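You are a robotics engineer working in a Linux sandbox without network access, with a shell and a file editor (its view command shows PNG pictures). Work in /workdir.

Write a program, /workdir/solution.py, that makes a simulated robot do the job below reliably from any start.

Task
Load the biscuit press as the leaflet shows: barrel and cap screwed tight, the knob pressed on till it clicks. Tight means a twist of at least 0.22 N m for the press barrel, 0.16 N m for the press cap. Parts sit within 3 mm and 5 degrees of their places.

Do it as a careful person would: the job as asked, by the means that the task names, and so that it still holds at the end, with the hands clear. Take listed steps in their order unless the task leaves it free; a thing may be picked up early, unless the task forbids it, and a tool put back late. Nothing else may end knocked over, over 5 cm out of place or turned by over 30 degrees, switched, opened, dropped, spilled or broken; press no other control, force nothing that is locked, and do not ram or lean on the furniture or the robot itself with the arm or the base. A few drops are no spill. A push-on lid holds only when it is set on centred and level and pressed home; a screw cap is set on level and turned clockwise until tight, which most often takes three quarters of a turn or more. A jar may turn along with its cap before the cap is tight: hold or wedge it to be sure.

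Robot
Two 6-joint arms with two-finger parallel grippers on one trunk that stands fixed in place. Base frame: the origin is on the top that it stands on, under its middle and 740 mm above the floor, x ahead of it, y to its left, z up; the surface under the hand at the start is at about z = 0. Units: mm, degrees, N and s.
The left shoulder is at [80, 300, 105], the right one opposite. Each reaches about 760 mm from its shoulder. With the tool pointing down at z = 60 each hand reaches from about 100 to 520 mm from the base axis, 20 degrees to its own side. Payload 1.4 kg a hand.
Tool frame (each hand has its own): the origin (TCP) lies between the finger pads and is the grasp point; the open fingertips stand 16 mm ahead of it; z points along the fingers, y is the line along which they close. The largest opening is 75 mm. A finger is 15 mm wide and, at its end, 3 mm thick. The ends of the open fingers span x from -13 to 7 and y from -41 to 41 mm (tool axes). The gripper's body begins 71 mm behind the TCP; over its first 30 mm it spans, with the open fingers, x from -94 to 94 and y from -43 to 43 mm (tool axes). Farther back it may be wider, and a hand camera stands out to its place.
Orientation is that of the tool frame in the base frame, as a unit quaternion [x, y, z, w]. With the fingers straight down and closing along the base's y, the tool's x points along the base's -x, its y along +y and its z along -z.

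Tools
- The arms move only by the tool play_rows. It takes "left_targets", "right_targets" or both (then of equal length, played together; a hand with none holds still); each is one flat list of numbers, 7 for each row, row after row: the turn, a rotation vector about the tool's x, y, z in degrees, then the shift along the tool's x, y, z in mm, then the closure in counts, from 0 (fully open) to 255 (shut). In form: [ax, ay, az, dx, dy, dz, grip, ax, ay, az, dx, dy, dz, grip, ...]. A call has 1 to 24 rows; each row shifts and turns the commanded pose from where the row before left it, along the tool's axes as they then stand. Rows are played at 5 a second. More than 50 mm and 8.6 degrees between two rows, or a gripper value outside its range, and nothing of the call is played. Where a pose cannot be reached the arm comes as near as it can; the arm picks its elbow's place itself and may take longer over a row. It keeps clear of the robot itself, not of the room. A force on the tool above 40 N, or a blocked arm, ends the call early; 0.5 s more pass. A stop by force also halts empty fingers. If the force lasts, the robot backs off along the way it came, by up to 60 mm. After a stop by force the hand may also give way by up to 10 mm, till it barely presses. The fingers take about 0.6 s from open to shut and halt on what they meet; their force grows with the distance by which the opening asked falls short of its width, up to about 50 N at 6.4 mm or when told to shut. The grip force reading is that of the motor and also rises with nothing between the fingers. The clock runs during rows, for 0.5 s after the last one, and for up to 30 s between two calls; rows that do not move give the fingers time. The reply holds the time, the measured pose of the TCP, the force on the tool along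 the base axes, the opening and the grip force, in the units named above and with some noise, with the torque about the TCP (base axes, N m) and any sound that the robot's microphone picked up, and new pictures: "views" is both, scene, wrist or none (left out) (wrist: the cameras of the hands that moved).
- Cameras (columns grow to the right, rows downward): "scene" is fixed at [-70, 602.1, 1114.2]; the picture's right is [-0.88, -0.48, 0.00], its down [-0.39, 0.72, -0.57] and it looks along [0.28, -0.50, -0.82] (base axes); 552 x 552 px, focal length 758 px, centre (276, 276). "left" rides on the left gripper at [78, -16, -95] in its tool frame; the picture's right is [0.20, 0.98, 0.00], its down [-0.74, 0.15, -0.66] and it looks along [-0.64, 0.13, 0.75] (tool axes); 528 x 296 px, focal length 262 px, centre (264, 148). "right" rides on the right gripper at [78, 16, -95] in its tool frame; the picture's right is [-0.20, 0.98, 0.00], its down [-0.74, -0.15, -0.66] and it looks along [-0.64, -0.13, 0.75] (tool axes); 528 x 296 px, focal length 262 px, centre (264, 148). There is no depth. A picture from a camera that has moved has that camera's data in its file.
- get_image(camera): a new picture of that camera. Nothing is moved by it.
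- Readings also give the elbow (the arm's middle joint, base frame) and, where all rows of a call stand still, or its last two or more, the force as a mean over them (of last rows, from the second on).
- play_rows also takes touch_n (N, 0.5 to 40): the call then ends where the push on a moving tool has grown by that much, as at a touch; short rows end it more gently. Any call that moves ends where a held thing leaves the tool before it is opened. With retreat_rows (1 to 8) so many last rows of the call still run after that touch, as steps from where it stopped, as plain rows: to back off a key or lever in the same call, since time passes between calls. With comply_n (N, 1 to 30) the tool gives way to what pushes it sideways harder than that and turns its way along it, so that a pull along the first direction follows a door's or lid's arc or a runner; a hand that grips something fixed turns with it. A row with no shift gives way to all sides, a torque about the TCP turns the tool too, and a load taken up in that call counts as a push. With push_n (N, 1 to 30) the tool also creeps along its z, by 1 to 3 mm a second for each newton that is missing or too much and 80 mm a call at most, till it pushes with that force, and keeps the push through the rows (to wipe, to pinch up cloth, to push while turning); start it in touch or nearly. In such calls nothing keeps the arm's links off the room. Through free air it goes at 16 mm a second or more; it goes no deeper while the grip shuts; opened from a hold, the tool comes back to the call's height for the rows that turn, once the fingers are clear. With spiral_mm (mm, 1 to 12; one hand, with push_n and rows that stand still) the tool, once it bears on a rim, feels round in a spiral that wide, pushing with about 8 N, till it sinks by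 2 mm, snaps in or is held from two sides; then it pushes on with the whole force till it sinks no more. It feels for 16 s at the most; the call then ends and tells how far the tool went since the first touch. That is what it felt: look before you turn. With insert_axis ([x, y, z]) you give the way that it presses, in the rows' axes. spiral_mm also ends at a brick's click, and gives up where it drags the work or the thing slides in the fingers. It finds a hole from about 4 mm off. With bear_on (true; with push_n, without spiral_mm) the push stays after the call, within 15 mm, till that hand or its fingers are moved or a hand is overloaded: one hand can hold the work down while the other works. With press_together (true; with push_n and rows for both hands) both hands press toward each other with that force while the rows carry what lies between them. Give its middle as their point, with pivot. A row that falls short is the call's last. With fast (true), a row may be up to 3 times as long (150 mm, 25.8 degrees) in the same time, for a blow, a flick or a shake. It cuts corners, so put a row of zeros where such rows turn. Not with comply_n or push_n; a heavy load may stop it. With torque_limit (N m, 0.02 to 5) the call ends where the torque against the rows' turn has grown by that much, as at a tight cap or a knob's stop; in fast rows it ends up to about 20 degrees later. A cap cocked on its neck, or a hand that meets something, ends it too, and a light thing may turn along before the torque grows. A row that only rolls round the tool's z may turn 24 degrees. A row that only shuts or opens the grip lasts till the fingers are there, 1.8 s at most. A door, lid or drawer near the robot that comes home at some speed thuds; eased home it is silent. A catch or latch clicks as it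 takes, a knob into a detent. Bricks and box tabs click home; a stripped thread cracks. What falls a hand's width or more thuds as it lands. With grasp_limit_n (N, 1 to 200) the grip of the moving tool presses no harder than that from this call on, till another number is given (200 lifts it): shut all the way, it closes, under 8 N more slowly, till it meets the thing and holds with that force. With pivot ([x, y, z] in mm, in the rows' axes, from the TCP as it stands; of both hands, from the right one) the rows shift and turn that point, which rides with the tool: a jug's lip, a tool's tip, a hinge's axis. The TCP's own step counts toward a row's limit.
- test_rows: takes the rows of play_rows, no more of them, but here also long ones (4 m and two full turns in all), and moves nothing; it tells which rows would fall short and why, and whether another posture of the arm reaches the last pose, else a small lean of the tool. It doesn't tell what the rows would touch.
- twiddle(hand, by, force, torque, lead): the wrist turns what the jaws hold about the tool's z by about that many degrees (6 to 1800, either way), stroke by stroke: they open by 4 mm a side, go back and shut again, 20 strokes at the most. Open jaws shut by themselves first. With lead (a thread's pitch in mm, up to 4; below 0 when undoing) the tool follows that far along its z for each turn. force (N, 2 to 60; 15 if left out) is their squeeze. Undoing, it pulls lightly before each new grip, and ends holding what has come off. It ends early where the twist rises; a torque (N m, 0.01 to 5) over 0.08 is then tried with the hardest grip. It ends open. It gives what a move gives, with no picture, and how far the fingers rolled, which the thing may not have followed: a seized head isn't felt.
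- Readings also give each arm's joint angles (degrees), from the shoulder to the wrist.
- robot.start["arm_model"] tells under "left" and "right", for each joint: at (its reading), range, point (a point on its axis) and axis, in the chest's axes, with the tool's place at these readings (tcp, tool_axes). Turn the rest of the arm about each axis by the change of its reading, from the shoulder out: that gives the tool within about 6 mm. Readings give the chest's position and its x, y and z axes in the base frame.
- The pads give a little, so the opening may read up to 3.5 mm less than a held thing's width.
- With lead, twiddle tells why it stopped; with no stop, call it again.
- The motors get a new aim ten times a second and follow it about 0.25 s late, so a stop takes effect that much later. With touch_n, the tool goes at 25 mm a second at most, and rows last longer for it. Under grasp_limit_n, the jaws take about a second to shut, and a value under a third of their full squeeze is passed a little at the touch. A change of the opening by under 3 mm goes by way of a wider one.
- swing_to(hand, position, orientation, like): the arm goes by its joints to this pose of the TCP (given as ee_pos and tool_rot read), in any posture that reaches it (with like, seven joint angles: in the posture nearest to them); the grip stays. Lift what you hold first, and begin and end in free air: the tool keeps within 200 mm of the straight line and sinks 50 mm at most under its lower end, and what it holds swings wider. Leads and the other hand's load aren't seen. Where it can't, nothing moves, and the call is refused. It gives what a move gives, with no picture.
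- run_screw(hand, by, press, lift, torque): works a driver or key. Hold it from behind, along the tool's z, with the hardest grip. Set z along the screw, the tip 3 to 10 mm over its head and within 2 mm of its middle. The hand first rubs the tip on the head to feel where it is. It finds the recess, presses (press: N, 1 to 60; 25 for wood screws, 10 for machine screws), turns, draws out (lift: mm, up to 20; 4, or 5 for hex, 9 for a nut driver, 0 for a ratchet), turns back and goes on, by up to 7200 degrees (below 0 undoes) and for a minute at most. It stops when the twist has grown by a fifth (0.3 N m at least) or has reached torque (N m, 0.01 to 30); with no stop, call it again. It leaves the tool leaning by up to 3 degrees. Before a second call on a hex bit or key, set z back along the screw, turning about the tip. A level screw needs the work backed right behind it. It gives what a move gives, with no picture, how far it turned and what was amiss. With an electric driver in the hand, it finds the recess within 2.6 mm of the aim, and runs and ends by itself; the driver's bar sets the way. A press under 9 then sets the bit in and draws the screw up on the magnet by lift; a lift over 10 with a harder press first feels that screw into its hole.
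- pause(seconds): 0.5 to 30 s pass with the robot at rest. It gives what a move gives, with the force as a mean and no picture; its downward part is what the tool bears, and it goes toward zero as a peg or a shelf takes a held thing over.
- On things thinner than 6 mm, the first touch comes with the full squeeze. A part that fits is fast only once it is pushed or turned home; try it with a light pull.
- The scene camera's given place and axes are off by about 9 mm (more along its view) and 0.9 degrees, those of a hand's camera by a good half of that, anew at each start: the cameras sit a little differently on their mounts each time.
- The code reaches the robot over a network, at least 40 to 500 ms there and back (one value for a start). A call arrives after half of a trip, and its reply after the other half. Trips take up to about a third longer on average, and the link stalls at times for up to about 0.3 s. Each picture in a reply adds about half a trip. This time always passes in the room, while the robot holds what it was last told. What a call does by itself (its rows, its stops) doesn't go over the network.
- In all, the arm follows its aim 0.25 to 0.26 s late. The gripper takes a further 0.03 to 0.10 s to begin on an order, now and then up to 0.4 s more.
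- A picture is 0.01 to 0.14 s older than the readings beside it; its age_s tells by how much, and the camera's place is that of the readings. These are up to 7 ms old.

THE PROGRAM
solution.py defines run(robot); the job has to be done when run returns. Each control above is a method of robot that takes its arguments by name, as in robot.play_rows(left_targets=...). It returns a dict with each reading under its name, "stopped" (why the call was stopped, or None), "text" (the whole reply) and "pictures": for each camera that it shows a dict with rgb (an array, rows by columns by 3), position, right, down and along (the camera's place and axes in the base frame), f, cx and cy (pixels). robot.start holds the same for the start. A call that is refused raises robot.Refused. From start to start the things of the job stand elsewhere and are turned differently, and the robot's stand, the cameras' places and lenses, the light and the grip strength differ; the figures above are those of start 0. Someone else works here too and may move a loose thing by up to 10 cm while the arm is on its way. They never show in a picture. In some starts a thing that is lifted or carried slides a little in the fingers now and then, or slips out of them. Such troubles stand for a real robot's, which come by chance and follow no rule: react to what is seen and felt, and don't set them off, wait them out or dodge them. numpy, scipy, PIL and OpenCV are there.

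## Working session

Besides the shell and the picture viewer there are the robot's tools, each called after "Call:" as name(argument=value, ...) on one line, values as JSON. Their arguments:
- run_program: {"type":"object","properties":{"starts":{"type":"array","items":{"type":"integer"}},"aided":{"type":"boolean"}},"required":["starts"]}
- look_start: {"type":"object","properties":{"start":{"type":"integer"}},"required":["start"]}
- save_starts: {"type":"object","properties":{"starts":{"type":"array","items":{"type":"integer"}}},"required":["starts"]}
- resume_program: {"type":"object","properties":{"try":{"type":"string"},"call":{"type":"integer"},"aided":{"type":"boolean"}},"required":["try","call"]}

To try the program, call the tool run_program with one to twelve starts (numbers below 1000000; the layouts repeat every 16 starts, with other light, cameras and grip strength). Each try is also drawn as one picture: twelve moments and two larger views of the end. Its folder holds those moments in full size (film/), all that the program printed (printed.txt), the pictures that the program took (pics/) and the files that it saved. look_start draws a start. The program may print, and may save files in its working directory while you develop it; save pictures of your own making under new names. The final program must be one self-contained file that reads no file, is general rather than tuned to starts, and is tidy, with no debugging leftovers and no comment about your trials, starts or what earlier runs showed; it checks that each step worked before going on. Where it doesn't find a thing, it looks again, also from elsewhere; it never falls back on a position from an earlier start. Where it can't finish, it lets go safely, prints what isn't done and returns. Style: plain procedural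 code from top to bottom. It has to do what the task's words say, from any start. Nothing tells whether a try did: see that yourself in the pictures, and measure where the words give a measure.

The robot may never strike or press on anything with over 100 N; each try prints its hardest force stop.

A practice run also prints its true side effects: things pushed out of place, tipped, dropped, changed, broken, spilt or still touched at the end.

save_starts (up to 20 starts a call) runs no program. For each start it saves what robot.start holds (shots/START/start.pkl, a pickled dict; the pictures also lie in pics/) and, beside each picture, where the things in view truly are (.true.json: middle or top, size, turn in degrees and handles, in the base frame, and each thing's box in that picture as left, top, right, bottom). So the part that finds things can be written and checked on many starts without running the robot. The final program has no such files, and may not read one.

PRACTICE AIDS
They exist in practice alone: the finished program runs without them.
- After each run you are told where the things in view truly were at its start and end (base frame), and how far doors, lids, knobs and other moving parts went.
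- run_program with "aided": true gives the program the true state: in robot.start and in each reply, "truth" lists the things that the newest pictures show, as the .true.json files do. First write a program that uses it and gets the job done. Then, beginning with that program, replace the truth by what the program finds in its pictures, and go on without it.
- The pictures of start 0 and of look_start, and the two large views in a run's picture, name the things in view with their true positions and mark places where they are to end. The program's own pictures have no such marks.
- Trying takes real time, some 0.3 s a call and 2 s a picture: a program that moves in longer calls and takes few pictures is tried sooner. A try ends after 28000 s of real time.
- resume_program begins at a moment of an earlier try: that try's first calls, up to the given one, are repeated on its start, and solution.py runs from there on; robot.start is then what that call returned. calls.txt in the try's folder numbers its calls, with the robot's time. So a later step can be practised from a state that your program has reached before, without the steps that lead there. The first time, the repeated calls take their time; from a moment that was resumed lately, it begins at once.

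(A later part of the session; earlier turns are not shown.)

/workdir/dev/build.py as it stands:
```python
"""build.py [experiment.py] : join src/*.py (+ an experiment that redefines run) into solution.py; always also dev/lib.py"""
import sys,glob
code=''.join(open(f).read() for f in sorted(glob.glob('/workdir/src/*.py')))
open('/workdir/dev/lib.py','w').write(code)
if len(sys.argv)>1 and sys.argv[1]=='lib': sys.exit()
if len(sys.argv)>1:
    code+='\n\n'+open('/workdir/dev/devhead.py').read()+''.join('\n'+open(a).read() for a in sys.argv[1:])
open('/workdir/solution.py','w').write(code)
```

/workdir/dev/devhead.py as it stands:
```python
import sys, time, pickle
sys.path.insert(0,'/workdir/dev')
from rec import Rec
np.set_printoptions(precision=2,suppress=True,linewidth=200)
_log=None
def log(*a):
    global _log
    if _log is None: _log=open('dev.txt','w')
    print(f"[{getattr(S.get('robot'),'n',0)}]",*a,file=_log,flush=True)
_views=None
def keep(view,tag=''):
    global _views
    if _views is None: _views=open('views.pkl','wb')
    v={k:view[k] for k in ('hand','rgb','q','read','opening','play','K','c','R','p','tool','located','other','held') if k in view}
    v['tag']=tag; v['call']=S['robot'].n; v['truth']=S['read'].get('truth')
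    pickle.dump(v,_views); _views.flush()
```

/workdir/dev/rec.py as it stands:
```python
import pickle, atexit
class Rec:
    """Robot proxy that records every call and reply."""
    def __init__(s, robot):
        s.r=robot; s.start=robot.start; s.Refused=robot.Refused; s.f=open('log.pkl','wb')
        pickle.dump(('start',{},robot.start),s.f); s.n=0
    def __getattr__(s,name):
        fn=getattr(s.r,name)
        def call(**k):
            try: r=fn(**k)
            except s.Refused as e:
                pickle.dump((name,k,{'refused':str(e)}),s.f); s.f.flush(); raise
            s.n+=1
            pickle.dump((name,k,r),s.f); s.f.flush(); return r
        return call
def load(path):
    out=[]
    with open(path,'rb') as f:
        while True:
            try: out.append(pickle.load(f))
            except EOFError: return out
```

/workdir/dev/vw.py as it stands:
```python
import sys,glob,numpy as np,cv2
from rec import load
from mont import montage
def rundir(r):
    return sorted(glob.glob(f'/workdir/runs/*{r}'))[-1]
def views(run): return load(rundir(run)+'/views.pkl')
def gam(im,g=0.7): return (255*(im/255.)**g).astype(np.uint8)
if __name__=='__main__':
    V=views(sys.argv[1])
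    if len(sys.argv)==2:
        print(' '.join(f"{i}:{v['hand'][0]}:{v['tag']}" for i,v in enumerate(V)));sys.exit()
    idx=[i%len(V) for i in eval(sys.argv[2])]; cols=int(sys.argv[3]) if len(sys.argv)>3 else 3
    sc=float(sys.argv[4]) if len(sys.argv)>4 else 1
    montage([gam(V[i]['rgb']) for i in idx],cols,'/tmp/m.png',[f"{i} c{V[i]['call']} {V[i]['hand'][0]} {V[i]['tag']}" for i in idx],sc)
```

```bash
cd /workdir; cat src/65_plan.py src/75_handle.py
```

```text
# --------------------------------------------------------- planning a grasp

ORDER = ("ring", "disc", "barrel", "plain roll", "cocoa roll", "plunger", "cap", "knob")
# How a part is gripped: its width there, the force, and points on its axis as (height, how far ahead of the TCP).
GRIPS = {
    "ring": (60, 35, ((23, 8), (25, 11))),
    "disc": (50, 20, ((1, 7), (1, 15))),
    "barrel": (52, 35, ((95, 4), (78, 4))),
    "plain roll": (42, 12, ((23, 8), (24, 11))),
    "cocoa roll": (42, 12, ((23, 8), (24, 11))),
    "plunger": (12, 35, ((90, 6), (78, 6), (80, 11))),
    "cap": (60, 35, ((12, 8), (12, 11))),
    "knob": (38, 35, ((17, 8), (15, 11), (19, 11))),
}
# Heights of a part's foot over the table: where it enters the press, where it is let go, and its place.
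SEATS = {
    "disc": (41, 41, 16),
    "barrel": (30, 24, 18),
    "plain roll": (128, 119, 18),
    "cocoa roll": (128, 119, 48),
    "plunger": (128, 78, 78),
    "cap": (183, 121.5, 116),
    "knob": (183, 169, 169),
}
HOVER = 16.0  # over the entry, for a last look
FINGERTIP = 16.0  # ahead of the TCP
BACK = 45.0  # from a grasp, along the fingers
SHOVE = 60  # how far a part is pushed at a time
LEANS = sorted([*range(-170, 181, 10), -135, -45, 45, 135])
SPINS = np.array([rot([0, 0, bearing]) for bearing in range(0, 360, 15)])


def jaw_gap(name):
    """How far the fingers open round a part; less if it lies in a tight spot."""
    return min(GRIPS[name][0] + (22.0 if S["shyness"] else 10.0), 75.0)


def with_axis(part, axis):
    """The part turned about its middle to this axis, with its y level."""
    R = rot([0, 0, bearing_of(axis)]) @ rot([0, angle(axis, UP), 0])
    return dict(part, R=R, at=middle(part) - HEIGHT[part["name"]] / 2 * R[:, 2])


def grasps(name):
    """The ways to hold a part, each as the part in the tool's frame, with a cost."""
    return [dict(new_thing(name, depth * UP - height * R[:, 2], R), cost=max(depth - GRIPS[name][2][0][1], 0) / 2)
            for height, depth in GRIPS[name][2] for R in (facing(0, lean).T for lean in LEANS)]


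def tool_poses(held, part):
    """The tool's poses, all round the part's axis, at which the held part lies where the given one does."""
    R = with_axis(part, axis_of(part))["R"] @ SPINS @ with_axis(held, axis_of(held))["R"].T
    return part["at"] - R @ held["at"], R


def pose_costs(hand, held, part):
    """What it costs to take up or set down a held part here, for each of tool_poses.

    The hand rises with the part as far as its "lift" says, and backs off without it.
    A grasp that is only planned needs some room to spare.
    """
    name, (p, R), spare = part["name"], tool_poses(held, part), 0.0 if held is S["held"][hand] else 3.0
    lift = part.get("lift", 35) * UP
    places = [p, p - BACK * R[:, :, 2], p + lift / 2, p + lift]
    q = joints_for(hand, np.array(places), np.array([R] * 4))
    room, gap = joint_room(q).min(0), np.full(len(p), -99.0)
    fit = (room > 2.5 + spare) & (np.abs(R[:, 2, 1]) < 0.3)
    if fit.any():
        balls = hand_balls(hand, jaw_gap(name))
        gaps = clearance(hand, q[:, fit].reshape(-1, 6), balls, standing(name)).reshape(4, -1)
        gap[fit] = np.minimum(gaps.min(0), (thing_distance(held, balls[:, :3]) - balls[:, 3]).min())
    lean = np.degrees(np.arccos(np.clip(-R[:, 2, 2], -1, 1)))
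    cost = (lean / 35) ** 2 + np.maximum(20 - room, 0) / 8 + np.maximum(8 - gap, 0) / 3 + 10 * np.abs(R[:, 2, 1])
    cost += 2 * np.maximum(R[:, 2, 0], 0) + (np.nan_to_num(q[0, :, 5]) / 110) ** 2 + part.get("cost", 0)
    cost += np.maximum(lean - 50, 0) / 5 * part.get("in_press", False)
    return np.where(gap > spare - (3.8 if name == "disc" else 2.0), cost, np.inf)


def moves_to(part, goals):
    """For each goal that one grasp can take a part to, the cheapest way; the best first."""
    ends, takes, moves = [dict(part, cost=0)], [], []
    if part["name"] in ROLLS and angle(axis_of(part), UP) > 45:
        ends.append(with_axis(ends[0], -axis_of(part)))
    for hand, held, end in product(HANDS, grasps(part["name"]), ends):
        costs, (p, R) = pose_costs(hand, held, end) + held["cost"], tool_poses(held, end)
        k = np.argmin(costs)
        takes.append({"cost": costs[k], "hand": hand, "held": held, "part": end, "p": p[k], "R": R[k]})
    for goal in goals:
        best = {"cost": np.inf}
        for take in sorted(takes, key=by_cost):
            if take["cost"] < best["cost"]:
                cost = take["cost"] + pose_costs(take["hand"], take["held"], goal).min()
                best = min(best, dict(take, cost=cost, goal=goal), key=by_cost)
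        moves += [best] * bool(best["cost"] < np.inf)
    return sorted(moves, key=by_cost)


def by_cost(option):
    return option["cost"]


def seat(name, stage):
    """A part at the press: 0 entering, 1 being let go, 2 in its place."""
    at = [*S["things"]["ring"]["at"][:2], SEATS[name][stage]]
    return dict(new_thing(name, at), lift=SEATS[name][0] + HOVER * (1 + (name == "barrel")) - at[2], in_press=True)


def table_goals(name, tilts, most):
    """Ways to set a part down on the bare table, far from everything; for the ring, in good reach of both arms."""
    places = np.mgrid[100:400:8.0, -340:341:8.0].reshape(2, -1).T
    gaps = [thing_distance(thing, np.c_[places, np.full(len(places), z)]) + 30 * (thing["name"] in BOARDS)
            for thing in standing(name) for z in (10, 150)]
    room = np.min(gaps + [robot_distance(np.c_[places, np.full(len(places), 10)]) - 30], 0)
    near, far = np.sort([np.linalg.norm(places - foot(hand)[:2], axis=1) for hand in HANDS], 0)
    cost = np.maximum(125 - room, 0) ** 2 / 900
    cost += np.maximum(np.abs(near - 275) - 15, 0) / (15 if name == "ring" else 40)
    cost += np.maximum(far - 385, 0) / (30 if name == "ring" else 400)
    spots = []
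    for k in np.argsort(cost):
        if len(spots) < most and room[k] > 70 and all(norm(places[k] - places[j]) > 60 for j in spots):
            spots.append(k)
    return [dict(shifted(resting(name, places[k], tilt, heading), 6 * UP * (name == "disc")), cost=cost[k])
            for k in spots for tilt in tilts for heading in (range(0, 360, 45) if tilt % 180 else [0])]


def next_move(part):
    """The move that brings a part to its place, or else to where it can be grasped better; None if there is none."""
    name, tilt = part["name"], angle(axis_of(part), UP)
    places = table_goals(name, [0], 4) if name == "ring" else [seat(name, 1)]
    moves = moves_to(part, places)[:1]
    lying = 99 if name == "plunger" else 95 if tilt > 110 else 90
    for tilts, most in (([0], 2), ([lying] * (tilt > 45), 8), ([180] * (tilt > 110), 2)):
        if not moves or min(moves, key=by_cost)["cost"] > 9:
            for move in moves_to(part, table_goals(name, tilts, 4))[:most]:
                onward = [step["cost"] for step in moves_to(move["goal"], places)]
                by_another_stop = 12 + angle(axis_of(move["goal"]), UP) / 10
                moves.append(dict(move, cost=move["cost"] + 2 + min(onward + [by_another_stop])))
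    if not moves and S["shyness"] > 0:
        S["shyness"] = 0.0
        return next_move(part)
    return min(moves, key=by_cost, default=None)


def room_round(part):
    """How far a resting part is from the robot and the other things."""
    points = held_balls(part)[:, :3] + 3 * UP
    gaps = [thing_distance(thing, points) for thing in standing(part["name"])]
    return float(np.min(gaps + [robot_distance(points)]))


def shoves(part):
    """Ways to push a part, with the shut fingertips, out of a corner where it cannot be grasped."""
    turns = np.array([facing(*angles) for angles in product(range(0, 360, 15), (-20, 0, 20, 40), (-30, 0, 30))])
    rim, options = held_balls(part)[:, :3], []
    aim = on_axis(part, 6) if part["name"] == "plunger" else middle(part)
    for way in map(level, range(0, 360, 30)):
        rooms = [room_round(shifted(part, far * way)) for far in range(0, SHOVE + 1, 10)]
        behind = next((p for p in aim - np.arange(75)[:, None] * way if thing_distance(part, p) > 12), None)
        if behind is None or min(rooms) < min(rooms[0], 10) - 3:
            continue
        reach = min(norm((middle(part) + SHOVE * way - foot(hand))[:2]) for hand in HANDS)
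        for hand, height in product(HANDS, (h for h in (8, 15, 23) if h < np.ptp(rim[:, 2]))):
            p, back = np.r_[behind[:2], rim[:, 2].min() + height] - FINGERTIP * turns[:, :, 2], BACK * turns[:, :, 2]
            places = np.array([p - back, p, p + SHOVE / 2 * way, p + (SHOVE + 6) * way, p + (SHOVE - 6) * way - back])
            q, balls = joints_for(hand, places, np.array([turns] * len(places))), hand_balls(hand, 0)
            to_part = thing_distance(part, p[:, None] + balls[:, :3] @ turns.transpose(0, 2, 1)) - balls[:, 3]
            fit = np.flatnonzero((joint_room(q).min(0) > 6) & (to_part.min(1) > 2) & (to_part[:, 0] < 20))
            if len(fit):
                gaps = clearance(hand, q[:, fit].reshape(-1, 6), balls, standing(part["name"]))
                gaps = gaps.reshape(len(places), -1).min(0)
                cost = np.maximum(8 - gaps, 0) / 2 - 4 * turns[fit, 2, 2] - np.abs(turns[fit, :, 1] @ way)
                cost += abs(reach - 275) / 60 - min(rooms[-1], 50) / 6 + height / 15
                options += [{"cost": c, "hand": hand, "places": places[:, k], "R": turns[k], "way": way}
                            for c, k, gap in zip(cost, fit, gaps) if gap > 1]
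    return options


# ------------------------------------------------- taking up and setting down

def take(move_plan):
    """Grasp a part, looking at it on the way in, and lift it."""
    hand, part, p, R = (move_plan[key] for key in ("hand", "part", "p", "R"))
    name, lift = part["name"], part.get("lift", 35) * UP
    width, force, _ = GRIPS[name]
    park(OTHER[hand])
    S["grip"][hand] = counts(jaw_gap(name))
    travel(hand, joints_for(hand, p - BACK * R[:, 2], R), joints_for(hand, np.array([p, p + lift]), R))
    settle(hand, p - BACK * R[:, 2], R, 2.0, 3)
    for back in (20, 0):
        seen = see_again(part, [look(hand)])
        p, part = p + middle(seen) - middle(part), seen
        if move(hand, p - back * R[:, 2], R, 8)["stopped"] or norm(tool(hand)[0] - p) > back + 10:
            raise Bump("the fingers met something on the way to the %s" % name)
    settle(hand, p, R, 0.9, 4)
    part = see_again(part, [look(hand)])
    if name == "disc" and move_plan["held"]["cost"]:
        move(hand, p, R, push=2.5)
    set_jaws(hand, 0, grasp_limit_n=force)
    if abs(opening(hand) - width + 1) > 3.5:
        raise Trouble("the fingers did not close on the %s" % name)
    held = in_frame(part, *tool(hand))
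    S["held"][hand] = shifted(held, -middle(held) * [0, 1, 0])
    move(hand, p + lift, R, 12)
    see_held(hand, [look(hand)])


def pose_for(hand, goal, R, height):
    """The tool's pose, turned least from R, that holds its part like the goal, with its foot at this height."""
    held = S["held"][hand]
    R = turn_onto(R @ axis_of(held), axis_of(goal)) @ R
    return np.r_[goal["at"][:2], height] - R @ held["at"], R


def bring(hand, goal):
    """Carry the held part over its goal; the tool's axes there, and the joint readings for going down and off."""
    costs = pose_costs(hand, S["held"][hand], goal)
    if costs.min() == np.inf:
        raise Trouble("the %s cannot be put down as it is held" % goal["name"])
    p, R = (poses[np.argmin(costs)] for poses in tool_poses(S["held"][hand], goal))
    over, *onward = joints_for(hand, np.array([p + goal.get("lift", 25) * UP, p, p - BACK * R[:, 2]]), R)
    park(OTHER[hand])
    travel(hand, over, onward)
    return R, onward


def let_go(hand):
    """Open the fingers where they are, without a push and just a little at first, and back off."""
    p, R = tool(hand)
    name, S["held"][hand] = S["held"][hand]["name"], None
    move(hand, p, R)
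    set_jaws(hand, GRIPS[name][0] + 6)
    S["grip"][hand] = counts(GRIPS[name][0] + 6 if name == "disc" else jaw_gap(name))
    play({hand: still(hand, 2)})
    move(hand, p - BACK * R[:, 2], R, 12)


def set_down(hand, goal):
    R, _ = bring(hand, goal)
    see_held(hand, [look(hand)])
    for height in (12, 6, 1, -2):
        p, R = pose_for(hand, goal, R, goal["at"][2] + height)
        if move(hand, p, R, 6)["stopped"] or tool(hand)[0][2] > p[2] + 11:
            raise Bump("something is in the way of the %s" % goal["name"])
    S["things"][goal["name"]] = {key: goal[key] for key in ("name", "at", "R")}
    let_go(hand)


def shove(part):
    """Push a part along the table to where it has more room."""
    options = [] if "lift" in part else shoves(part)
    if not options:
        raise Trouble("there is no way to grasp the %s" % part["name"])
    hand, (over, *places), R, way = (min(options, key=by_cost)[key] for key in ("hand", "places", "R", "way"))
    park(OTHER[hand])
    set_jaws(hand, 0)
    travel(hand, joints_for(hand, over, R), joints_for(hand, np.array(places), R))
    settle(hand, over, R, 1.5, 4)
    shift = middle(see_again(part, [look(hand)])) - middle(part)
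    for p in places + shift:
        if move(hand, p, R, 5)["stopped"] or norm(tool(hand)[0] - p) > 15:
            raise Bump("the %s does not give way" % part["name"])
    S["things"][part["name"]] = shifted(part, shift + SHOVE * way)


# -------------------------------------------------------- building the press

GENTLE = 3.5  # N, the push with which a part is led in


def sink(hand, goal, R, height):
    """Lower the held part to a height with a gentle push at the most; whether it gets there, or nearly."""
    p, R = pose_for(hand, goal, R, height)
    push = 0.0
    for _ in range(3):
        move(hand, p, R, 4, push)
        short = tool(hand)[0][2] - p[2]
        push = min(push + short * stiffness(hand), GENTLE - short * stiffness(hand))
        if short < 2.5 or push <= 0:
            break
    return short < (2.5 if goal["name"] == "knob" else 4.0)


def lower(hand, goal, R, height):
    """Lower the held part to a height; if it stops short, see whether it has slid, and try a little to each side."""
    if sink(hand, goal, R, height):
        return
    see_held(hand, [look(camera) for camera in HANDS])
    for aside, bearing in [(0, 0), (0, 0), *product([2.2], (0, 180, 60, 240, 120, 300))]:
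        aim = shifted(goal, aside * level(bearing))
        p, R = pose_for(hand, aim, R, foot_height(hand) + 4)
        move(hand, p, R, 4)
        settle(hand, p, R, tries=3)
        if sink(hand, aim, R, height):
            return
    raise Trouble("the %s does not go in" % goal["name"])


def line_up(hand, name, R, height, on_rod=False):
    """Hold the part at a height over the press's mouth, or its rod, as both cameras see them."""
    for _ in range(3):
        views = [look(camera) for camera in HANDS]
        see_held(hand, views)
        see_press(views)
        goal = seat(name, 1)
        if on_rod:
            ring = S["things"]["ring"]
            goal["at"] = on_axis(placed(S["press"]["plunger"], ring["at"], ring["R"]), HEIGHT["plunger"])
        p, R = pose_for(hand, goal, R, height)
        way = p - tool(hand)[0]
        if move(hand, p, R, 6)["stopped"] or tool(hand)[0][2] > p[2] + 8:
            raise Trouble("the %s has caught on the press" % name)
        settle(hand, p, R)
        if norm(way[:2]) < 2.5 and way[2] < 2.5:
            break
    return goal, R


def foot_height(hand):
    return placed(S["held"][hand], *tool(hand))["at"][2]


def press_home(hand, goal, R):
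    """Press the knob onto the rod, harder and harder, till it clicks or is down."""
    for push in (4, 8, 12, 16, 20, 25):
        if not S["clicked"]:
            move(hand, *pose_for(hand, goal, R, foot_height(hand)), 3, push)
    if not S["clicked"] and foot_height(hand) > goal["at"][2] + 2:
        raise Trouble("the knob does not click")


def go_in(hand, name, R):
    """Lead the held part from over the press to where it is let go."""
    entry, release, _ = SEATS[name]
    goal, R = line_up(hand, name, R, entry + 4, name in ("cap", "knob"))
    if name == "cap":
        move(hand, *pose_for(hand, goal, R, entry - 12), 4)
        settle(hand, *pose_for(hand, goal, R, entry - 12))
        for height in (entry - 23, SEATS["plunger"][0] + 10):
            lower(hand, goal, R, height)
        goal, R = line_up(hand, name, R, SEATS["plunger"][0] + 5)
    elif release < entry - 9:
        lower(hand, goal, R, entry - (4.5 if name == "knob" else 7))
    if name == "knob":
        press_home(hand, goal, R)
    else:
        lower(hand, goal, R, release)


def insert(hand, name):
    """Put the held part into or onto the press, while the other hand's camera watches."""
    entry = SEATS[name][0]
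    S["held"][hand]["tries"] = S["held"][hand].get("tries", 0) + 1
    R, onward = bring(hand, seat(name, 1))
    go_to_look(np.r_[seat(name, 0)["at"][:2], min(entry, 160)], "ring", [OTHER[hand]], [look(hand)], onward)
    S["clicked"] = False
    try:
        go_in(hand, name, R)
    except Trouble:
        if S["held"][hand]:
            p, R = tool(hand)
            move(hand, p + (entry + HOVER - foot_height(hand)) * UP, R, 8)
        raise
    S["things"][name] = seat(name, 1)
    let_go(hand)


def is_at_press(name):
    """Whether a part was last seen at the press."""
    if name == "ring" or not {name, "ring"} <= set(S["things"]):
        return name in S["press"]
    return norm((S["things"][name]["at"] - S["things"]["ring"]["at"])[:2]) < 60


def is_seated(name, stage, views=()):
    """Whether a part sits at the press as it should, by the given views or else by new ones.

    If it does, it counts as a member of the press from then on.
    """
    height, last_seen = SEATS[name][stage], S["things"].pop(name, None)
    S["press"][name] = new_thing(name, height * UP)
    for fresh in (False, True, True):
        if fresh:
            views = look_around(seat(name, stage)["at"] + 10 * UP, "ring")
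        if views:
            see_press(views)
            if seated_error(name, height, views) < 1 or name == "knob" and S["clicked"]:
                return True
    if last_seen:
        S["things"][name] = last_seen
        del S["press"][name]
    return False


def find_at_press(name):
    """A part that is in or on the press but not in its place, as it sits there; None if it is not there."""
    entry, _, final = SEATS[name]
    views = look_around(seat(name, 1)["at"], "ring")
    part = fit_anyhow(seat(name, 2), views, 3, entry - final + 4)
    S["press"].pop(name, None)
    if part["fit"] > FOUND:
        S["things"][name] = dict(part, lift=entry + HOVER - part["at"][2])
        return S["things"][name]
    return None


def press_in(disc):
    """With the shut fingertips, press on the high side of a disc that is caught on the ring's rim, till it drops in."""
    options = [(pose_costs(hand, held, seat("disc", 1)), hand, held) for hand, held in product(HANDS, grasps("disc"))]
    costs, hand, held = min(options, key=lambda option: option[0].min())
    R = tool_poses(held, seat("disc", 1))[1][np.argmin(costs)]
    p = on_axis(disc, HEIGHT["disc"]) - 13 * with_axis(disc, axis_of(disc))["R"][:, 0] - FINGERTIP * R[:, 2]
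    park(OTHER[hand])
    set_jaws(hand, 0)
    travel(hand, joints_for(hand, p + 40 * UP, R))
    look(hand)
    move(hand, p + 12 * UP, R, 8)
    settle(hand, p + 12 * UP, R)
    for push in (0, 8, 14, 17, 20, 23, 26):
        move(hand, p, R, 4, push)
        play({hand: still(hand, 8)})
        if tool(hand)[0][2] < p[2] - 4:
            break
    move(hand, p + 40 * UP, R, 10)
```

```bash
cd /workdir; cat src/80_screw.py src/90_run.py; cd dev; cat go.py
```

```text
# ----------------------------------------------------------------- screwing

# The twist (N m) at which turning ends, well over what is asked, and the push (N) that keeps the ring in place.
TIGHT = {"barrel": (0.29, 27.0), "cap": (0.23, 23.0)}
PITCH = 3.0
RUN_IN = 540.0  # degrees that are turned with a light push


def stroke_range(name):
    """The hand, its lean and the bearings, first and last, through which it can turn a part of the press."""
    height, depth = GRIPS[name][2][0]
    best = (0,)
    for hand, lean in product(HANDS, (0, 10, 20, 30)):
        bearings = bearing_of(S["things"]["ring"]["at"] - foot(hand)) + np.arange(100, -101, -4)
        R = np.array([facing(bearing, lean) for bearing in bearings])
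        fit = np.ones(len(R), bool)
        for stage in (1, 2):
            q = joints_for(hand, on_axis(seat(name, stage), height) - depth * R[:, :, 2], R)
            fit &= joint_room(q) > 8
            if fit.any():
                fit[fit] = clearance(hand, q[fit], hand_balls(hand, 75), standing(name)) > 3
        for run in np.split(np.arange(len(R)), np.flatnonzero(~fit)):
            run = run[fit[run]]
            if len(run) > 8 and len(run) - lean > best[0] - 40:
                best = (len(run) - lean + 40, hand, lean, bearings[run[0]], bearings[run[-1]])
    if len(best) == 1:
        raise Trouble("no hand can turn the %s where the press stands" % name)
    return best[1:]


def turn_pose(name, grip_point, lean, bearing):
    R = facing(bearing, lean)
    return grip_point - GRIPS[name][2][0][1] * R[:, 2], R


def swing(hand, name, grip_point, lean, start, end, push=0.0, pace=7.5, **options):
    """Turn the hand about the press's axis; the bearing that it gets to, and whether a twist stopped it."""
    bearings = np.linspace(start, end, int(abs(end - start) / pace) + 2)
    poses = [aim_for(hand, *turn_pose(name, grip_point, lean, bearing), push) for bearing in bearings]
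    play({hand: rows_through(hand, poses[:1], 5)})
    reply = play({hand: rows_through(hand, poses[1:], 40)}, **options)
    R, mean = tool(hand)[1], (start + end) / 2
    reached = mean + (bearing_of(np.cross(R[:, 1], UP)) - mean + 180) % 360 - 180
    return reached, "torque" in (reply["stopped"] or "")


def creep(hand, name, grip_point):
    """How far the gripped part has got from its place, along the table."""
    p, R = tool(hand)
    return (p + GRIPS[name][2][0][1] * R[:, 2] - grip_point) * [1, 1, 0]


def ease_off(hand, name, grip_point, lean, bearing):
    """Take off the push and let go; where the press has crept, the hand and the grip point follow it first."""
    move(hand, *turn_pose(name, grip_point, lean, bearing), 5)
    crept = creep(hand, name, grip_point)
    if norm(crept) > 3:
        grip_point += crept
        S["things"]["ring"] = shifted(S["things"]["ring"], crept)
        move(hand, *turn_pose(name, grip_point, lean, bearing), 5)
    set_jaws(hand, 75)


def tighten(name):
    """Screw a part down stroke by stroke, pushing the press onto the table so that its ring stays put."""
    twist, push = TIGHT[name]
    hand, lean, first, last = stroke_range(name)
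    grip_point, bearing = on_axis(seat(name, 1), GRIPS[name][2][0][0]), (first + last) / 2
    turned, stops = (SEATS[name][1] - S["press"][name]["at"][2]) / PITCH * 360, 0
    grip_point[2] -= turned / 360 * PITCH
    park(OTHER[hand])
    S["grip"][hand] = counts(75)
    travel(hand, joints_for(hand, *turn_pose(name, grip_point + 38 * UP, lean + 10, bearing)))
    see_press([look(hand)])
    grip_point[:2] = S["things"]["ring"]["at"][:2]
    move(hand, *turn_pose(name, grip_point, lean, bearing), 8)
    while stops < 2:
        if turned > 1500:
            raise Trouble("the %s does not get tight" % name)
        swing(hand, name, grip_point, lean, bearing, first)
        settle(hand, *turn_pose(name, grip_point, lean, first), 0.8)
        set_jaws(hand, 0, grasp_limit_n=200)
        if abs(opening(hand) - GRIPS[name][0] + 1) > 3.5:
            raise Trouble("the fingers did not close on the %s" % name)
        bearing = first
        while stops < 2 and bearing > last + 15 and norm(creep(hand, name, grip_point)) < 12:
            start = bearing
            end, force = (max(start - 45, last), push) if turned > RUN_IN or stops else (last, 9.0)
            bearing, stopped = swing(hand, name, grip_point, lean, start, end, force, torque_limit=twist)
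            turned += start - bearing
            stops = stops * (start - bearing < 15) + 1 if stopped else 0
        if stops == 2:
            bearing, _ = swing(hand, name, grip_point, lean, bearing, bearing - 12, push, 3.0)
        ease_off(hand, name, grip_point, lean, bearing)
        height = SEATS[name][2] if stops == 2 else max(SEATS[name][1] - turned / 360 * PITCH, SEATS[name][2])
        S["press"][name], grip_point[2] = new_thing(name, height * UP), height + GRIPS[name][2][0][0]
    swing(hand, name, grip_point, lean, bearing, (first + last) / 2)
    move(hand, *turn_pose(name, grip_point + 38 * UP, lean + 10, (first + last) / 2), 12)
    if not is_seated(name, 2):
        raise Trouble("the %s is tight but not down" % name)


# ------------------------------------------------------------ the whole job

TRIES = 10


def find_parts(views):
    """Note where the views show the parts that are loose and in no hand."""
    for name in COLOUR_OF:
        if not holder(name) and not is_at_press(name):
            parts = find_part(name, views)
            if parts and parts[0]["fit"] > 0.25:
                S["things"][name] = parts[0]


def survey():
    """Calibrate the arms on a first look over the table, and find all things."""
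    rise_from_start()
    views = survey_views()
    calibrate(views)
    find_boards(views)
    find_leaflet(views)
    find_parts(views)
    disc = S["things"].get("disc")
    if disc and disc["at"][2] > ground(disc["at"]) + 6:
        S["things"]["stand"] = new_thing("stand", [*disc["at"][:2], ground(disc["at"])])
    note_known_table()


def holder(name):
    return next((hand for hand, part in S["held"].items() if part and part["name"] == name), None)


def put_in_place(name):
    """Bring a part to its place, by way of the table if it has to be grasped anew."""
    stage = 1 if name in TIGHT else 2
    for _ in range(5):
        hand, part = holder(name), None
        if hand is None and is_at_press(name):
            if is_seated(name, stage):
                return
            part = find_at_press(name)
        if part and name == "disc" and angle(axis_of(part), UP) > 8:
            press_in(part)
            continue
        if hand is None:
            part = part or locate(name)
            move_plan = next_move(part)
            if move_plan is None:
                shove(part)
                continue
            hand, goal = move_plan["hand"], move_plan["goal"]
            take(move_plan)
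        else:
            goal = goal_for_held(hand)
        if goal.get("in_press"):
            insert(hand, name)
            if is_seated(name, stage, [look(camera) for camera in HANDS]):
                return
        else:
            set_down(hand, goal)
            if name == "ring" and angle(axis_of(locate(name)), UP) < 5:
                return
    raise Trouble("the %s does not get to its place" % name)


def table_goal(hand):
    """The best way to set the held part down on the table, from a little higher if the fingers stand out under it."""
    held = S["held"][hand]
    goals = table_goals(held["name"], [0], 4) + [dict(goal, cost=10) for goal in table_goals(held["name"], [90], 3)]
    goals += [dict(shifted(goal, 8 * UP), cost=goal["cost"] + 10) for goal in goals]
    return min(goals, key=lambda goal: pose_costs(hand, held, goal).min())


def goal_for_held(hand):
    """Where a part goes that is still in the hand after a mishap: to its place if it can, else to the table."""
    held = S["held"][hand]
    name = held["name"]
    if name != "ring" and held.get("tries", 0) < 3 and pose_costs(hand, held, seat(name, 1)).min() < np.inf:
        return seat(name, 1)
    return table_goal(hand)


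def back_off(hand):
    """After a mishap, take a hand out of touch with everything."""
    p, R = tool(hand)
    if S["held"][hand] is None and S["grip"][hand] == 255 and opening(hand) > 3:
        move(hand, p, R)
        set_jaws(hand, min(opening(hand) + 20, 75))
    if clearance(hand, read_joints(hand), body_balls(hand), standing())[0] < 15:
        way = UP if S["held"][hand] else -R[:, 2]
        for far in (45, 25, 10):
            if joint_room(joints_for(hand, p + far * way, R)) > 0:
                move(hand, p + far * way, R, 10)
                break


def clear_arms():
    """Take both hands out of the way, in whichever order that can be done."""
    for hand in 2 * sorted(HANDS, key=lambda hand: S["held"][hand] is not None):
        try:
            back_off(hand)
            park(hand)
        except Trouble as trouble:
            print("The %s hand is not clear yet, for %s" % (hand, trouble))


def recover(name, trouble):
    """After a mishap, get the hands free and look again at what may have moved."""
    clear_arms()
    if isinstance(trouble, Bump):
        find_parts(survey_views())
    if name != "ring":
        locate("ring")


def keep_trying(step, name):
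    S["barred"], S["shyness"], mishap = {hand: [] for hand in HANDS}, SHYNESS, None
    for _ in range(TRIES):
        try:
            if mishap:
                recover(name, mishap)
            return step(name)
        except Trouble as trouble:
            print("Trying again, for", trouble)
            mishap = trouble
    raise Trouble("the %s could not be fitted" % name)


def finish():
    """Set down what the hands still hold and take them out of the way."""
    for hand in HANDS * 3:
        if S["held"][hand]:
            clear_arms()
            try:
                if S["held"][hand]:
                    set_down(hand, table_goal(hand))
            except Trouble as trouble:
                print("The %s hand is not empty yet, for %s" % (hand, trouble))
    clear_arms()


def run(robot):
    begin(robot)
    done = []
    try:
        survey()
        for name in ORDER:
            if name not in S["things"]:
                keep_trying(locate, name)
        for name in ORDER:
            keep_trying(put_in_place, name)
            if name in TIGHT:
                keep_trying(tighten, name)
            done.append(name)
        print("The press is loaded.")
    except Trouble as trouble:
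        print("Given up, for %s. Not done: %s." % (trouble, ", ".join(ORDER[len(done):])))
    finish()
"""go.py RUN:CALL:FIRSTSTEP[:LASTSTEP] ... [extra.py]: build a solution that resumes (picks the case by its readings); steps like disc, barrel, barrel+ (tighten)"""
import sys,subprocess
from vw import rundir
cases=[(a.split(':')+['knob'])[:4] for a in sys.argv[1:] if ':' in a]
cases=[(f"{rundir(r)}/S_{c}.pkl",f,l) for r,c,f,l in cases]
open('/tmp/res.py','w').write(f'''
def run(robot):
    def far(case):
        r=pickle.load(open(case[0],'rb'))['read'];return abs(r['time_s']-robot.start['time_s'])+sum(norm(np.subtract(r[h+'_ee_pos'],robot.start[h+'_ee_pos'])) for h in HANDS)
    path,first,last=min({cases!r},key=far)
    resume(robot,path)
    steps=[n+t for n in ORDER for t in (('','+') if n in TIGHT else ('',))]
    try:
        for s in steps[steps.index(first):steps.index(last)+1]:
            keep_trying(tighten if s[-1]=='+' else put_in_place,s.rstrip('+'))
    except _Trouble as t: print("GIVEN UP",t)
    else: _save('end')
    log('END',f"t={{S['read']['time_s']:.0f}} real={{time.time()-T0:.0f}}")
''')
subprocess.run(['python3','build.py','trace.py','/tmp/res.py']+[a for a in sys.argv[1:] if ':' not in a])
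```

```bash
cd /workdir/dev; python3 go.py "052_start113:333:plunger:plunger"; ls ../runs/052_start113/S_333.pkl; cat ../src/50_room.py ../src/60_survey.py
```

```text
../runs/052_start113/S_333.pkl


# ------------------------------------------------- keeping clear of things

TRUNK = [(0, 0, 56, 45), (0, 0, 40, 800)]  # upright cylinders of (x, y, radius, height)
FOOT_BLOCK = (44.0, 204.0, 55.0)  # what the robot keeps clear of under each arm
SHYNESS = 10.0  # how far the arms keep from the robot, unless a part lies too near it
WORK_AREA = np.array([[-70.0, -560.0], [600.0, 380.0]])
BEYOND_HEIGHT = 120.0  # the hands keep this high where the table is not known to be free
CELL = 4.0
PLAN = np.moveaxis(np.mgrid[-96:640:CELL, -600:560:CELL], 0, -1)  # the places (x, y) of a plan's cells


def cells(places, origin, size, shape):
    """The indices, in a grid of this shape, of the cells that these places lie in."""
    indices = np.clip((places[..., :2] - origin) / size + 0.5, 0, np.array(shape) - 1).astype(int)
    return indices[..., 0], indices[..., 1]


def note_known_table():
    """Work out how far each cell lies inside what is known: the work area, table seen bare, and the things found."""
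    known = (S["map"][1][cells(PLAN, MAP_ORIGIN, 1.0, MAP_SHAPE)] > 0) & (PLAN[:, :, 0] > 0)
    known |= ((PLAN > WORK_AREA[0]) & (PLAN < WORK_AREA[1])).all(2)
    for thing in standing("leaflet"):
        known |= thing_distance(thing, np.dstack([PLAN, np.full(known.shape, middle(thing)[2])])) < 16
    known[[0, -1]] = known[:, [0, -1]] = False
    S["known"] = CELL * (distance_transform_edt(known) - distance_transform_edt(~known))


def hand_balls(hand, width):
    """The hand as balls of (x, y, z, radius) in the tool's frame."""
    balls = []
    for z in (16, 8, 0, -10, -20, -32, -44, -55, -66):
        back, thick = max(-7 - 1.2 * (16 - z), -92), min(2.5 + 0.31 * (16 - z), 24)
        balls += [(x, s * (width / 2 + y), z, 0) for x in np.linspace(7, back, int((7 - back) / 14) + 1)
                  for y in (0, thick) for s in (1, -1)]
    balls += [(x, y, -81, 11) for x in np.linspace(-85, -3, 6) for y in np.linspace(-36, 36, 5)]
    camera = ((20, -115, 14), (40, -112, 12), (60, -108, 12), (86, -103, 21))
    balls += [(x, -SIDE[hand] * x / 5, z, r) for x, z, r in camera]
    return np.array(balls + [(-44, 0, z, 36) for z in (-115, -140, -166)], float)


def held_balls(part):
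    rims = [circle(r, z, 12) for r, low, high in BULK[part["name"]]
            for z in np.linspace(low, high, int((high - low) / 16) + 2)]
    points = part["at"] + np.concatenate(rims) @ part["R"].T
    return np.c_[points, np.zeros(len(points))]


def arm_balls(hand, q, balls):
    """Places and radii of the hand's balls and the arm's, for each set of joint readings."""
    error = S["error"][hand]
    p, R, joints = forward(hand, q + joint_errors(hand, q, error))
    shoulder, elbow, wrist = (joints[k][0] for k in (1, 2, 3))
    links = [shoulder + (elbow - shoulder) * k for k in (0.75, 1)]
    links += [elbow + (wrist - elbow) * k for k in (0.2, 0.4, 0.6, 0.8, 1)]
    points = np.concatenate([p[:, None] + balls[:, :3] @ R.transpose(0, 2, 1), np.stack(links, 1)], 1)
    points = (points - foot(hand)) @ rot([error[15], error[16], 0]).T + foot(hand) + error[17:20]
    return points, np.r_[balls[:, 3], 42, 55, 60, 50, 45, 42, 45]


def robot_distance(points):
    """How far points are from the robot's trunk and the arms' feet."""
    posts = TRUNK + [(*foot(hand)[:2], 48, 150) for hand in HANDS]
    gaps = [cylinder_distance(points - [x, y, 0], r, 0, h) for x, y, r, h in posts]
    return np.min(gaps + [box_distance(points - foot(hand), FOOT_BLOCK) for hand in HANDS], 0)


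def upper_arm_distance(points):
    """How far the hand's balls are from its own upper arm, for places as arm_balls gives them."""
    along = points[:, -6:-5] - points[:, -7:-6]
    along = along / np.linalg.norm(along, axis=2, keepdims=True)
    out = points - points[:, -6:-5]
    gaps = np.linalg.norm(out - along * np.clip((out * along).sum(2, keepdims=True), -264, 0), axis=2) - 40
    gaps[:, -7:] = np.inf
    return gaps


def body_balls(hand, width=None, held=None):
    """Balls of the hand and of a part in it, as they are now unless given."""
    if width is None:
        width, held = max(opening(hand), 75 * (1 - S["grip"][hand] / 255)), S["held"][hand]
    balls = hand_balls(hand, width)
    return balls if held is None else np.r_[balls, held_balls(held)]


def standing(*but):
    """The known things that no hand holds."""
    but += tuple(part["name"] for part in S["held"].values() if part)
    return [part for name, thing in S["things"].items() if name not in but
            for part in members(thing) if part["name"] not in but]


def clearance(hand, q, balls, things, others=()):
    """For each set of joint readings, how far the arm keeps from the table, the things and the robot.

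    The other arm counts at each of the joint readings in others.
    """
    q = np.atleast_2d(q)
    points, radii = arm_balls(hand, q, balls)
    inside = S["known"][cells(points, PLAN[0, 0], CELL, PLAN.shape[:2])]
    gaps = [points[..., 2], np.maximum(points[..., 2] - BEYOND_HEIGHT, inside), robot_distance(points) - S["shyness"]]
    gaps += [upper_arm_distance(points)] + [thing_distance(thing, points) for thing in things]
    for other in others:
        theirs, sizes = arm_balls(OTHER[hand], other[None], body_balls(OTHER[hand]))
        theirs, sizes = np.r_[theirs[0, :-14:4], theirs[0, -14:]], np.r_[sizes[:-14:4], sizes[-14:]]
        gaps.append((cdist(points.reshape(-1, 3), theirs) - sizes).min(1).reshape(len(q), -1) - 20)
    barred = [3 * np.linalg.norm(q - refused, axis=1) - 25 for refused in S["barred"][hand]]
    return np.min([(np.min(gaps, 0) - radii).min(1)] + barred, 0)


def joint_steps(q0, q1, degrees):
    n = int(np.ceil(max(np.abs(q1 - q0).max(), 1e-6) / degrees))
    return q0 + (q1 - q0) * (np.arange(n)[:, None] + 1) / n


def robot_agrees(legs):
    """Whether the robot would take its arms through these (hand, joint readings), one after the other.

    A posture that it refuses for its own body's sake is barred from then on.
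    """
    now, steps = {hand: read_joints(hand) for hand in HANDS}, []
    for hand, q in legs:
        steps.append((hand, now[hand], q))
        now[hand] = q
    degrees = sum(np.abs(q1 - q0).max() for _, q0, q1 in steps) / (23 - len(steps)) + 1
    steps = [(hand, q) for hand, q0, q1 in steps for q in joint_steps(q0, q1, degrees)]
    poses, rows = dict(S["aim"]), {hand: [] for hand in HANDS}
    for hand, q in steps:
        (p0, R0), poses[hand] = poses[hand], forward(hand, q)[:2]
        rows[hand] += [*rotvec(R0.T @ poses[hand][1]), *R0.T @ (poses[hand][0] - p0), S["grip"][hand]]
        rows[OTHER[hand]] += still(OTHER[hand])[0]
    text = call("test_rows", **{hand + "_targets": [float(x) for x in rows[hand]] for hand in HANDS})["text"]
    refused = re.search(r"row (\d+): the arm would meet the robot's body", text)
    if refused:
        hand, q = steps[int(refused[1]) - 1]
        S["barred"][hand].append(q)
    return "fall short" not in text


def clear_ways(hand, goal):
    """Ways to the goal that keep clear of everything, each as its corners in joint readings; roomy ones first."""
    start, balls, things, others = read_joints(hand), body_balls(hand), standing(), [read_joints(OTHER[hand])]
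    ends = np.array([start, goal])
    end_gaps, end_places = clearance(hand, ends, balls, things, others), forward(hand, ends)[0]

    def spare_room(q):
        from_ends = (end_gaps - 1 + margin / 90 * cdist(forward(hand, q)[0], end_places)).min(1)
        return clearance(hand, q, balls, things, others) - np.minimum(margin, from_ends)

    def free(q0, q1):
        q = joint_steps(q0, q1, 2.0)
        if joint_room(q).min() < min(2.0, joint_room(ends).min() - 1):
            return False
        return all(spare_room(q[k::4]).min() >= 0 for k in range(min(4, len(q))))

    def length(*way):
        return sum(norm((b - a) * [1.5, 1.5, 1.5, 1, 1, 0.5]) for a, b in zip(way, way[1:]))

    for margin in (22.0, 10.0):
        if free(start, goal):
            yield [goal]
        firsts, lasts = [], []
        for spread in (12, 20, 30, 50):
            shares = np.clip(S["chance"].uniform(-0.3, 1.3, (300, 1)), 0, 1)
            vias = start + (goal - start) * shares + S["chance"].normal(0, spread, (300, 6))
            vias = vias[joint_room(vias) > 4]
            vias = vias[spare_room(vias) > 10] if len(vias) else vias
            for via in sorted(vias, key=lambda q: length(start, q, goal))[:50]:
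                first, last = free(start, via), free(via, goal)
                if first and last:
                    yield [via, goal]
                firsts, lasts = firsts + [via] * first, lasts + [via] * last
            pairs = sorted(product(firsts[-25:], lasts[-25:]), key=lambda pair: length(start, *pair, goal))
            yield from ([a, b, goal] for a, b in pairs[::len(pairs) // 60 + 1] if free(a, b))


def joint_rows(hand, way, degrees=4.5):
    """Rows that lead the arm from where it is through corners in joint readings."""
    poses, q0 = [], read_joints(hand)
    for q1 in way:
        poses += zip(*forward(hand, np.r_[joint_steps(q0, q1, degrees), [q1]])[:2])
        q0 = q1
    return rows_through(hand, poses, 40.0)


def try_travel(hand, goal, then=(), tries=4):
    """Take the arm through free air to these joint readings, if there is a way there and on by the legs in then."""
    for way in islice(clear_ways(hand, goal), tries if np.isfinite([goal] + [q for _, q in then]).all() else 0):
        if robot_agrees([(hand, q) for q in way] + list(then)):
            S["lag"][hand] = np.zeros(6)
            reply = play({hand: joint_rows(hand, way)})
            (p0, R0), (p1, R1) = S["aim"][hand], read_pose(hand)
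            S["aim"][hand] = ((p0 + p1) / 2, R0 @ rot(rotvec(R0.T @ R1) / 2))
            if reply["stopped"] or norm(p1 - p0) > 35:
                raise Bump("the %s arm was held up on its way" % hand)
            return True
    return False


def travel(hand, goal, then=()):
    """As try_travel, but a goal that there is no way to is barred, so that the next plan is another."""
    if not try_travel(hand, goal, [(hand, q) for q in then], 12):
        if goal is not PARKED and np.isfinite(goal).all():
            S["barred"][hand].append(goal)
        raise Trouble("the %s arm has no free way" % hand)


# -------------------------------------------------------------- the survey

# Joint angles, alike for both arms, from which the hand cameras look down on the whole table.
SURVEY = np.array([(25, -18, 103, 76, 92, 58), (27, -24, 119, 57, 54, 102), (-9, -31, 119, 72, 55, 105),
                   (-13, 2, 90, 82, 61, 111), (-33, -21, 110, 79, 72, 59), (-2, -27, 114, 81, 117, -111),
                   (40, -12, 104, 77, 128, -106), (75, -25, 113, 80, 124, -101)], float)
PARKED = np.array([-15.0, -32.0, 98.0, 74.0, 90.0, 0.0])


def rise_from_start():
    """Both hands go straight up, clear of whatever stands between the fingers, and shut."""
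    rows = {}
    for hand in HANDS:
        x, y, z = tool(hand)[0]
        steps = (([x, y, max(z, 140)], 3), ([x - 5, y, 180], 13), ([x - 20, y, 225], 28))
        rows[hand] = rows_through(hand, [aim_for(hand, np.array(p), facing(0, lean)) for p, lean in steps], 25.0)
    play(rows)
    S["grip"] = dict.fromkeys(HANDS, counts(0))
    play({hand: still(hand) for hand in HANDS})


def survey_views():
    """Pictures of the whole table, from the hands that are free."""
    hands, views = [hand for hand in HANDS if not S["held"][hand]], []
    for hand in HANDS if "map" in S else ():
        park(hand)
    S["grip"].update(dict.fromkeys(hands, counts(0)))
    for k in range(len(SURVEY)):
        goals = {hand: SURVEY[k if hand == "left" else -1 - k] for hand in hands}
        if "map" in S:
            for hand in hands:
                try_travel(hand, goals[hand])
        else:
            play({hand: joint_rows(hand, [goals[hand]]) for hand in hands})
        views += [look(hand) for hand in hands]
    if "map" not in S:
        play({hand: joint_rows(hand, [PARKED]) for hand in hands})
    return views
```

Call:
resume_program(try="052_start113", call=333, aided=true)

```text
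start 113: the program ran to its end; ended at 757 s after 111 calls; force stops 0; side effects: none; picture: runs/053_start113/film.png
truly, at the start (base frame, mm): press foot ring middle [221.0, -108.0, 15.0], turned 98.0 degrees; star disc middle [231.0, 102.0, 31.0], turned -91.0 degrees; plain dough roll middle [224.0, 4.0, 15.0], turned -71.0 degrees; cocoa dough roll middle [288.0, 207.0, 15.0], turned -81.0 degrees; press plunger middle [366.0, -337.0, 53.0], turned -108.0 degrees; press barrel middle [316.0, -129.0, 55.0], turned -5.0 degrees; press cap middle [373.0, -27.0, 12.0], turned 8.0 degrees; plunger knob middle [396.0, -130.0, 13.0], turned 65.0 degrees; press parts board middle [305.0, -240.0, 9.0], turned -90.0 degrees; apple juice pipette middle [330.0, 430.0, 37.0], turned -90.0 degrees; pipette rack middle [265.0, 430.0, 15.0], turned -90.0 degrees; dough board middle [299.0, 101.0, 15.0], turned -91.0 degrees; biscuit press leaflet middle [563.0, -44.0, 133.0], turned -90.0 degrees; cake feeding leaflet middle [514.0, 625.0, 133.0], turned -90.0 degrees
truly, at the end (base frame, mm): press foot ring middle [161.0, -76.0, 15.0], turned 54.0 degrees; star disc middle [161.0, -76.0, 17.0], turned -160.0 degrees; plain dough roll middle [160.0, -76.0, 33.0], turned -84.0 degrees; cocoa dough roll middle [163.0, -77.0, 63.0], turned -38.0 degrees; press plunger middle [162.0, -76.0, 130.0], turned -103.0 degrees; press barrel middle [161.0, -76.0, 73.0], turned 0.0 degrees; press cap middle [373.0, -27.0, 12.0], turned 8.0 degrees; plunger knob middle [348.0, -81.0, 13.0], turned 6.0 degrees; dough board middle [299.0, 101.0, 15.0], turned -91.0 degrees; press parts board middle [305.0, -240.0, 9.0], turned -90.0 degrees; biscuit press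 leaflet middle [567.0, -45.0, 133.0], turned -90.0 degrees
```

```bash
cd /workdir/dev; grep -v "every row" ../runs/053_start113/dev.txt | cut -c1-150 | grep -c . ; cat ../runs/053_start113/printed.txt | head; python3 build.py; cd ..; wc solution.py; grep -nE "open\(|pickle|import |truth|log\(|start [0-9]|trial|debug|TODO|imwrite|np\.save|np\.load" solution.py; grep -n "print(" solution.py; python3 -m pyflakes solution.py 2>&1 | head; awk 'length>120' solution.py | wc -l; cp solution.py dev/cache/solution_v1.py
```

```text
33
  2250  14019 102945 solution.py
7:import re
8:from functools import cache
9:from itertools import islice, product
11:import cv2
12:import numpy as np
13:from scipy.linalg import block_diag
14:from scipy.ndimage import distance_transform_edt
15:from scipy.spatial.distance import cdist
16:from scipy.spatial.transform import Rotation
355:        rgb = 60 * np.log(cv2.GaussianBlur(view["rgb"].astype(np.float32), (0, 0), 0.7) + 40)
492:    grey = np.log(rgb.mean(2) + 8)
1124:        logs = np.log(cv2.GaussianBlur(view["rgb"].astype(np.float32), (0, 0), 1.2) + 10)
1128:        logs -= S["grey"].get(view["hand"], np.log(80.0))
2196:            print("The %s hand is not clear yet, for %s" % (hand, trouble))
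2216:            print("Trying again, for", trouble)
2230:                print("The %s hand is not empty yet, for %s" % (hand, trouble))
2247:        print("The press is loaded.")
2249:        print("Given up, for %s. Not done: %s." % (trouble, ", ".join(ORDER[len(done):])))
python3.13: No module named pyflakes
0
```

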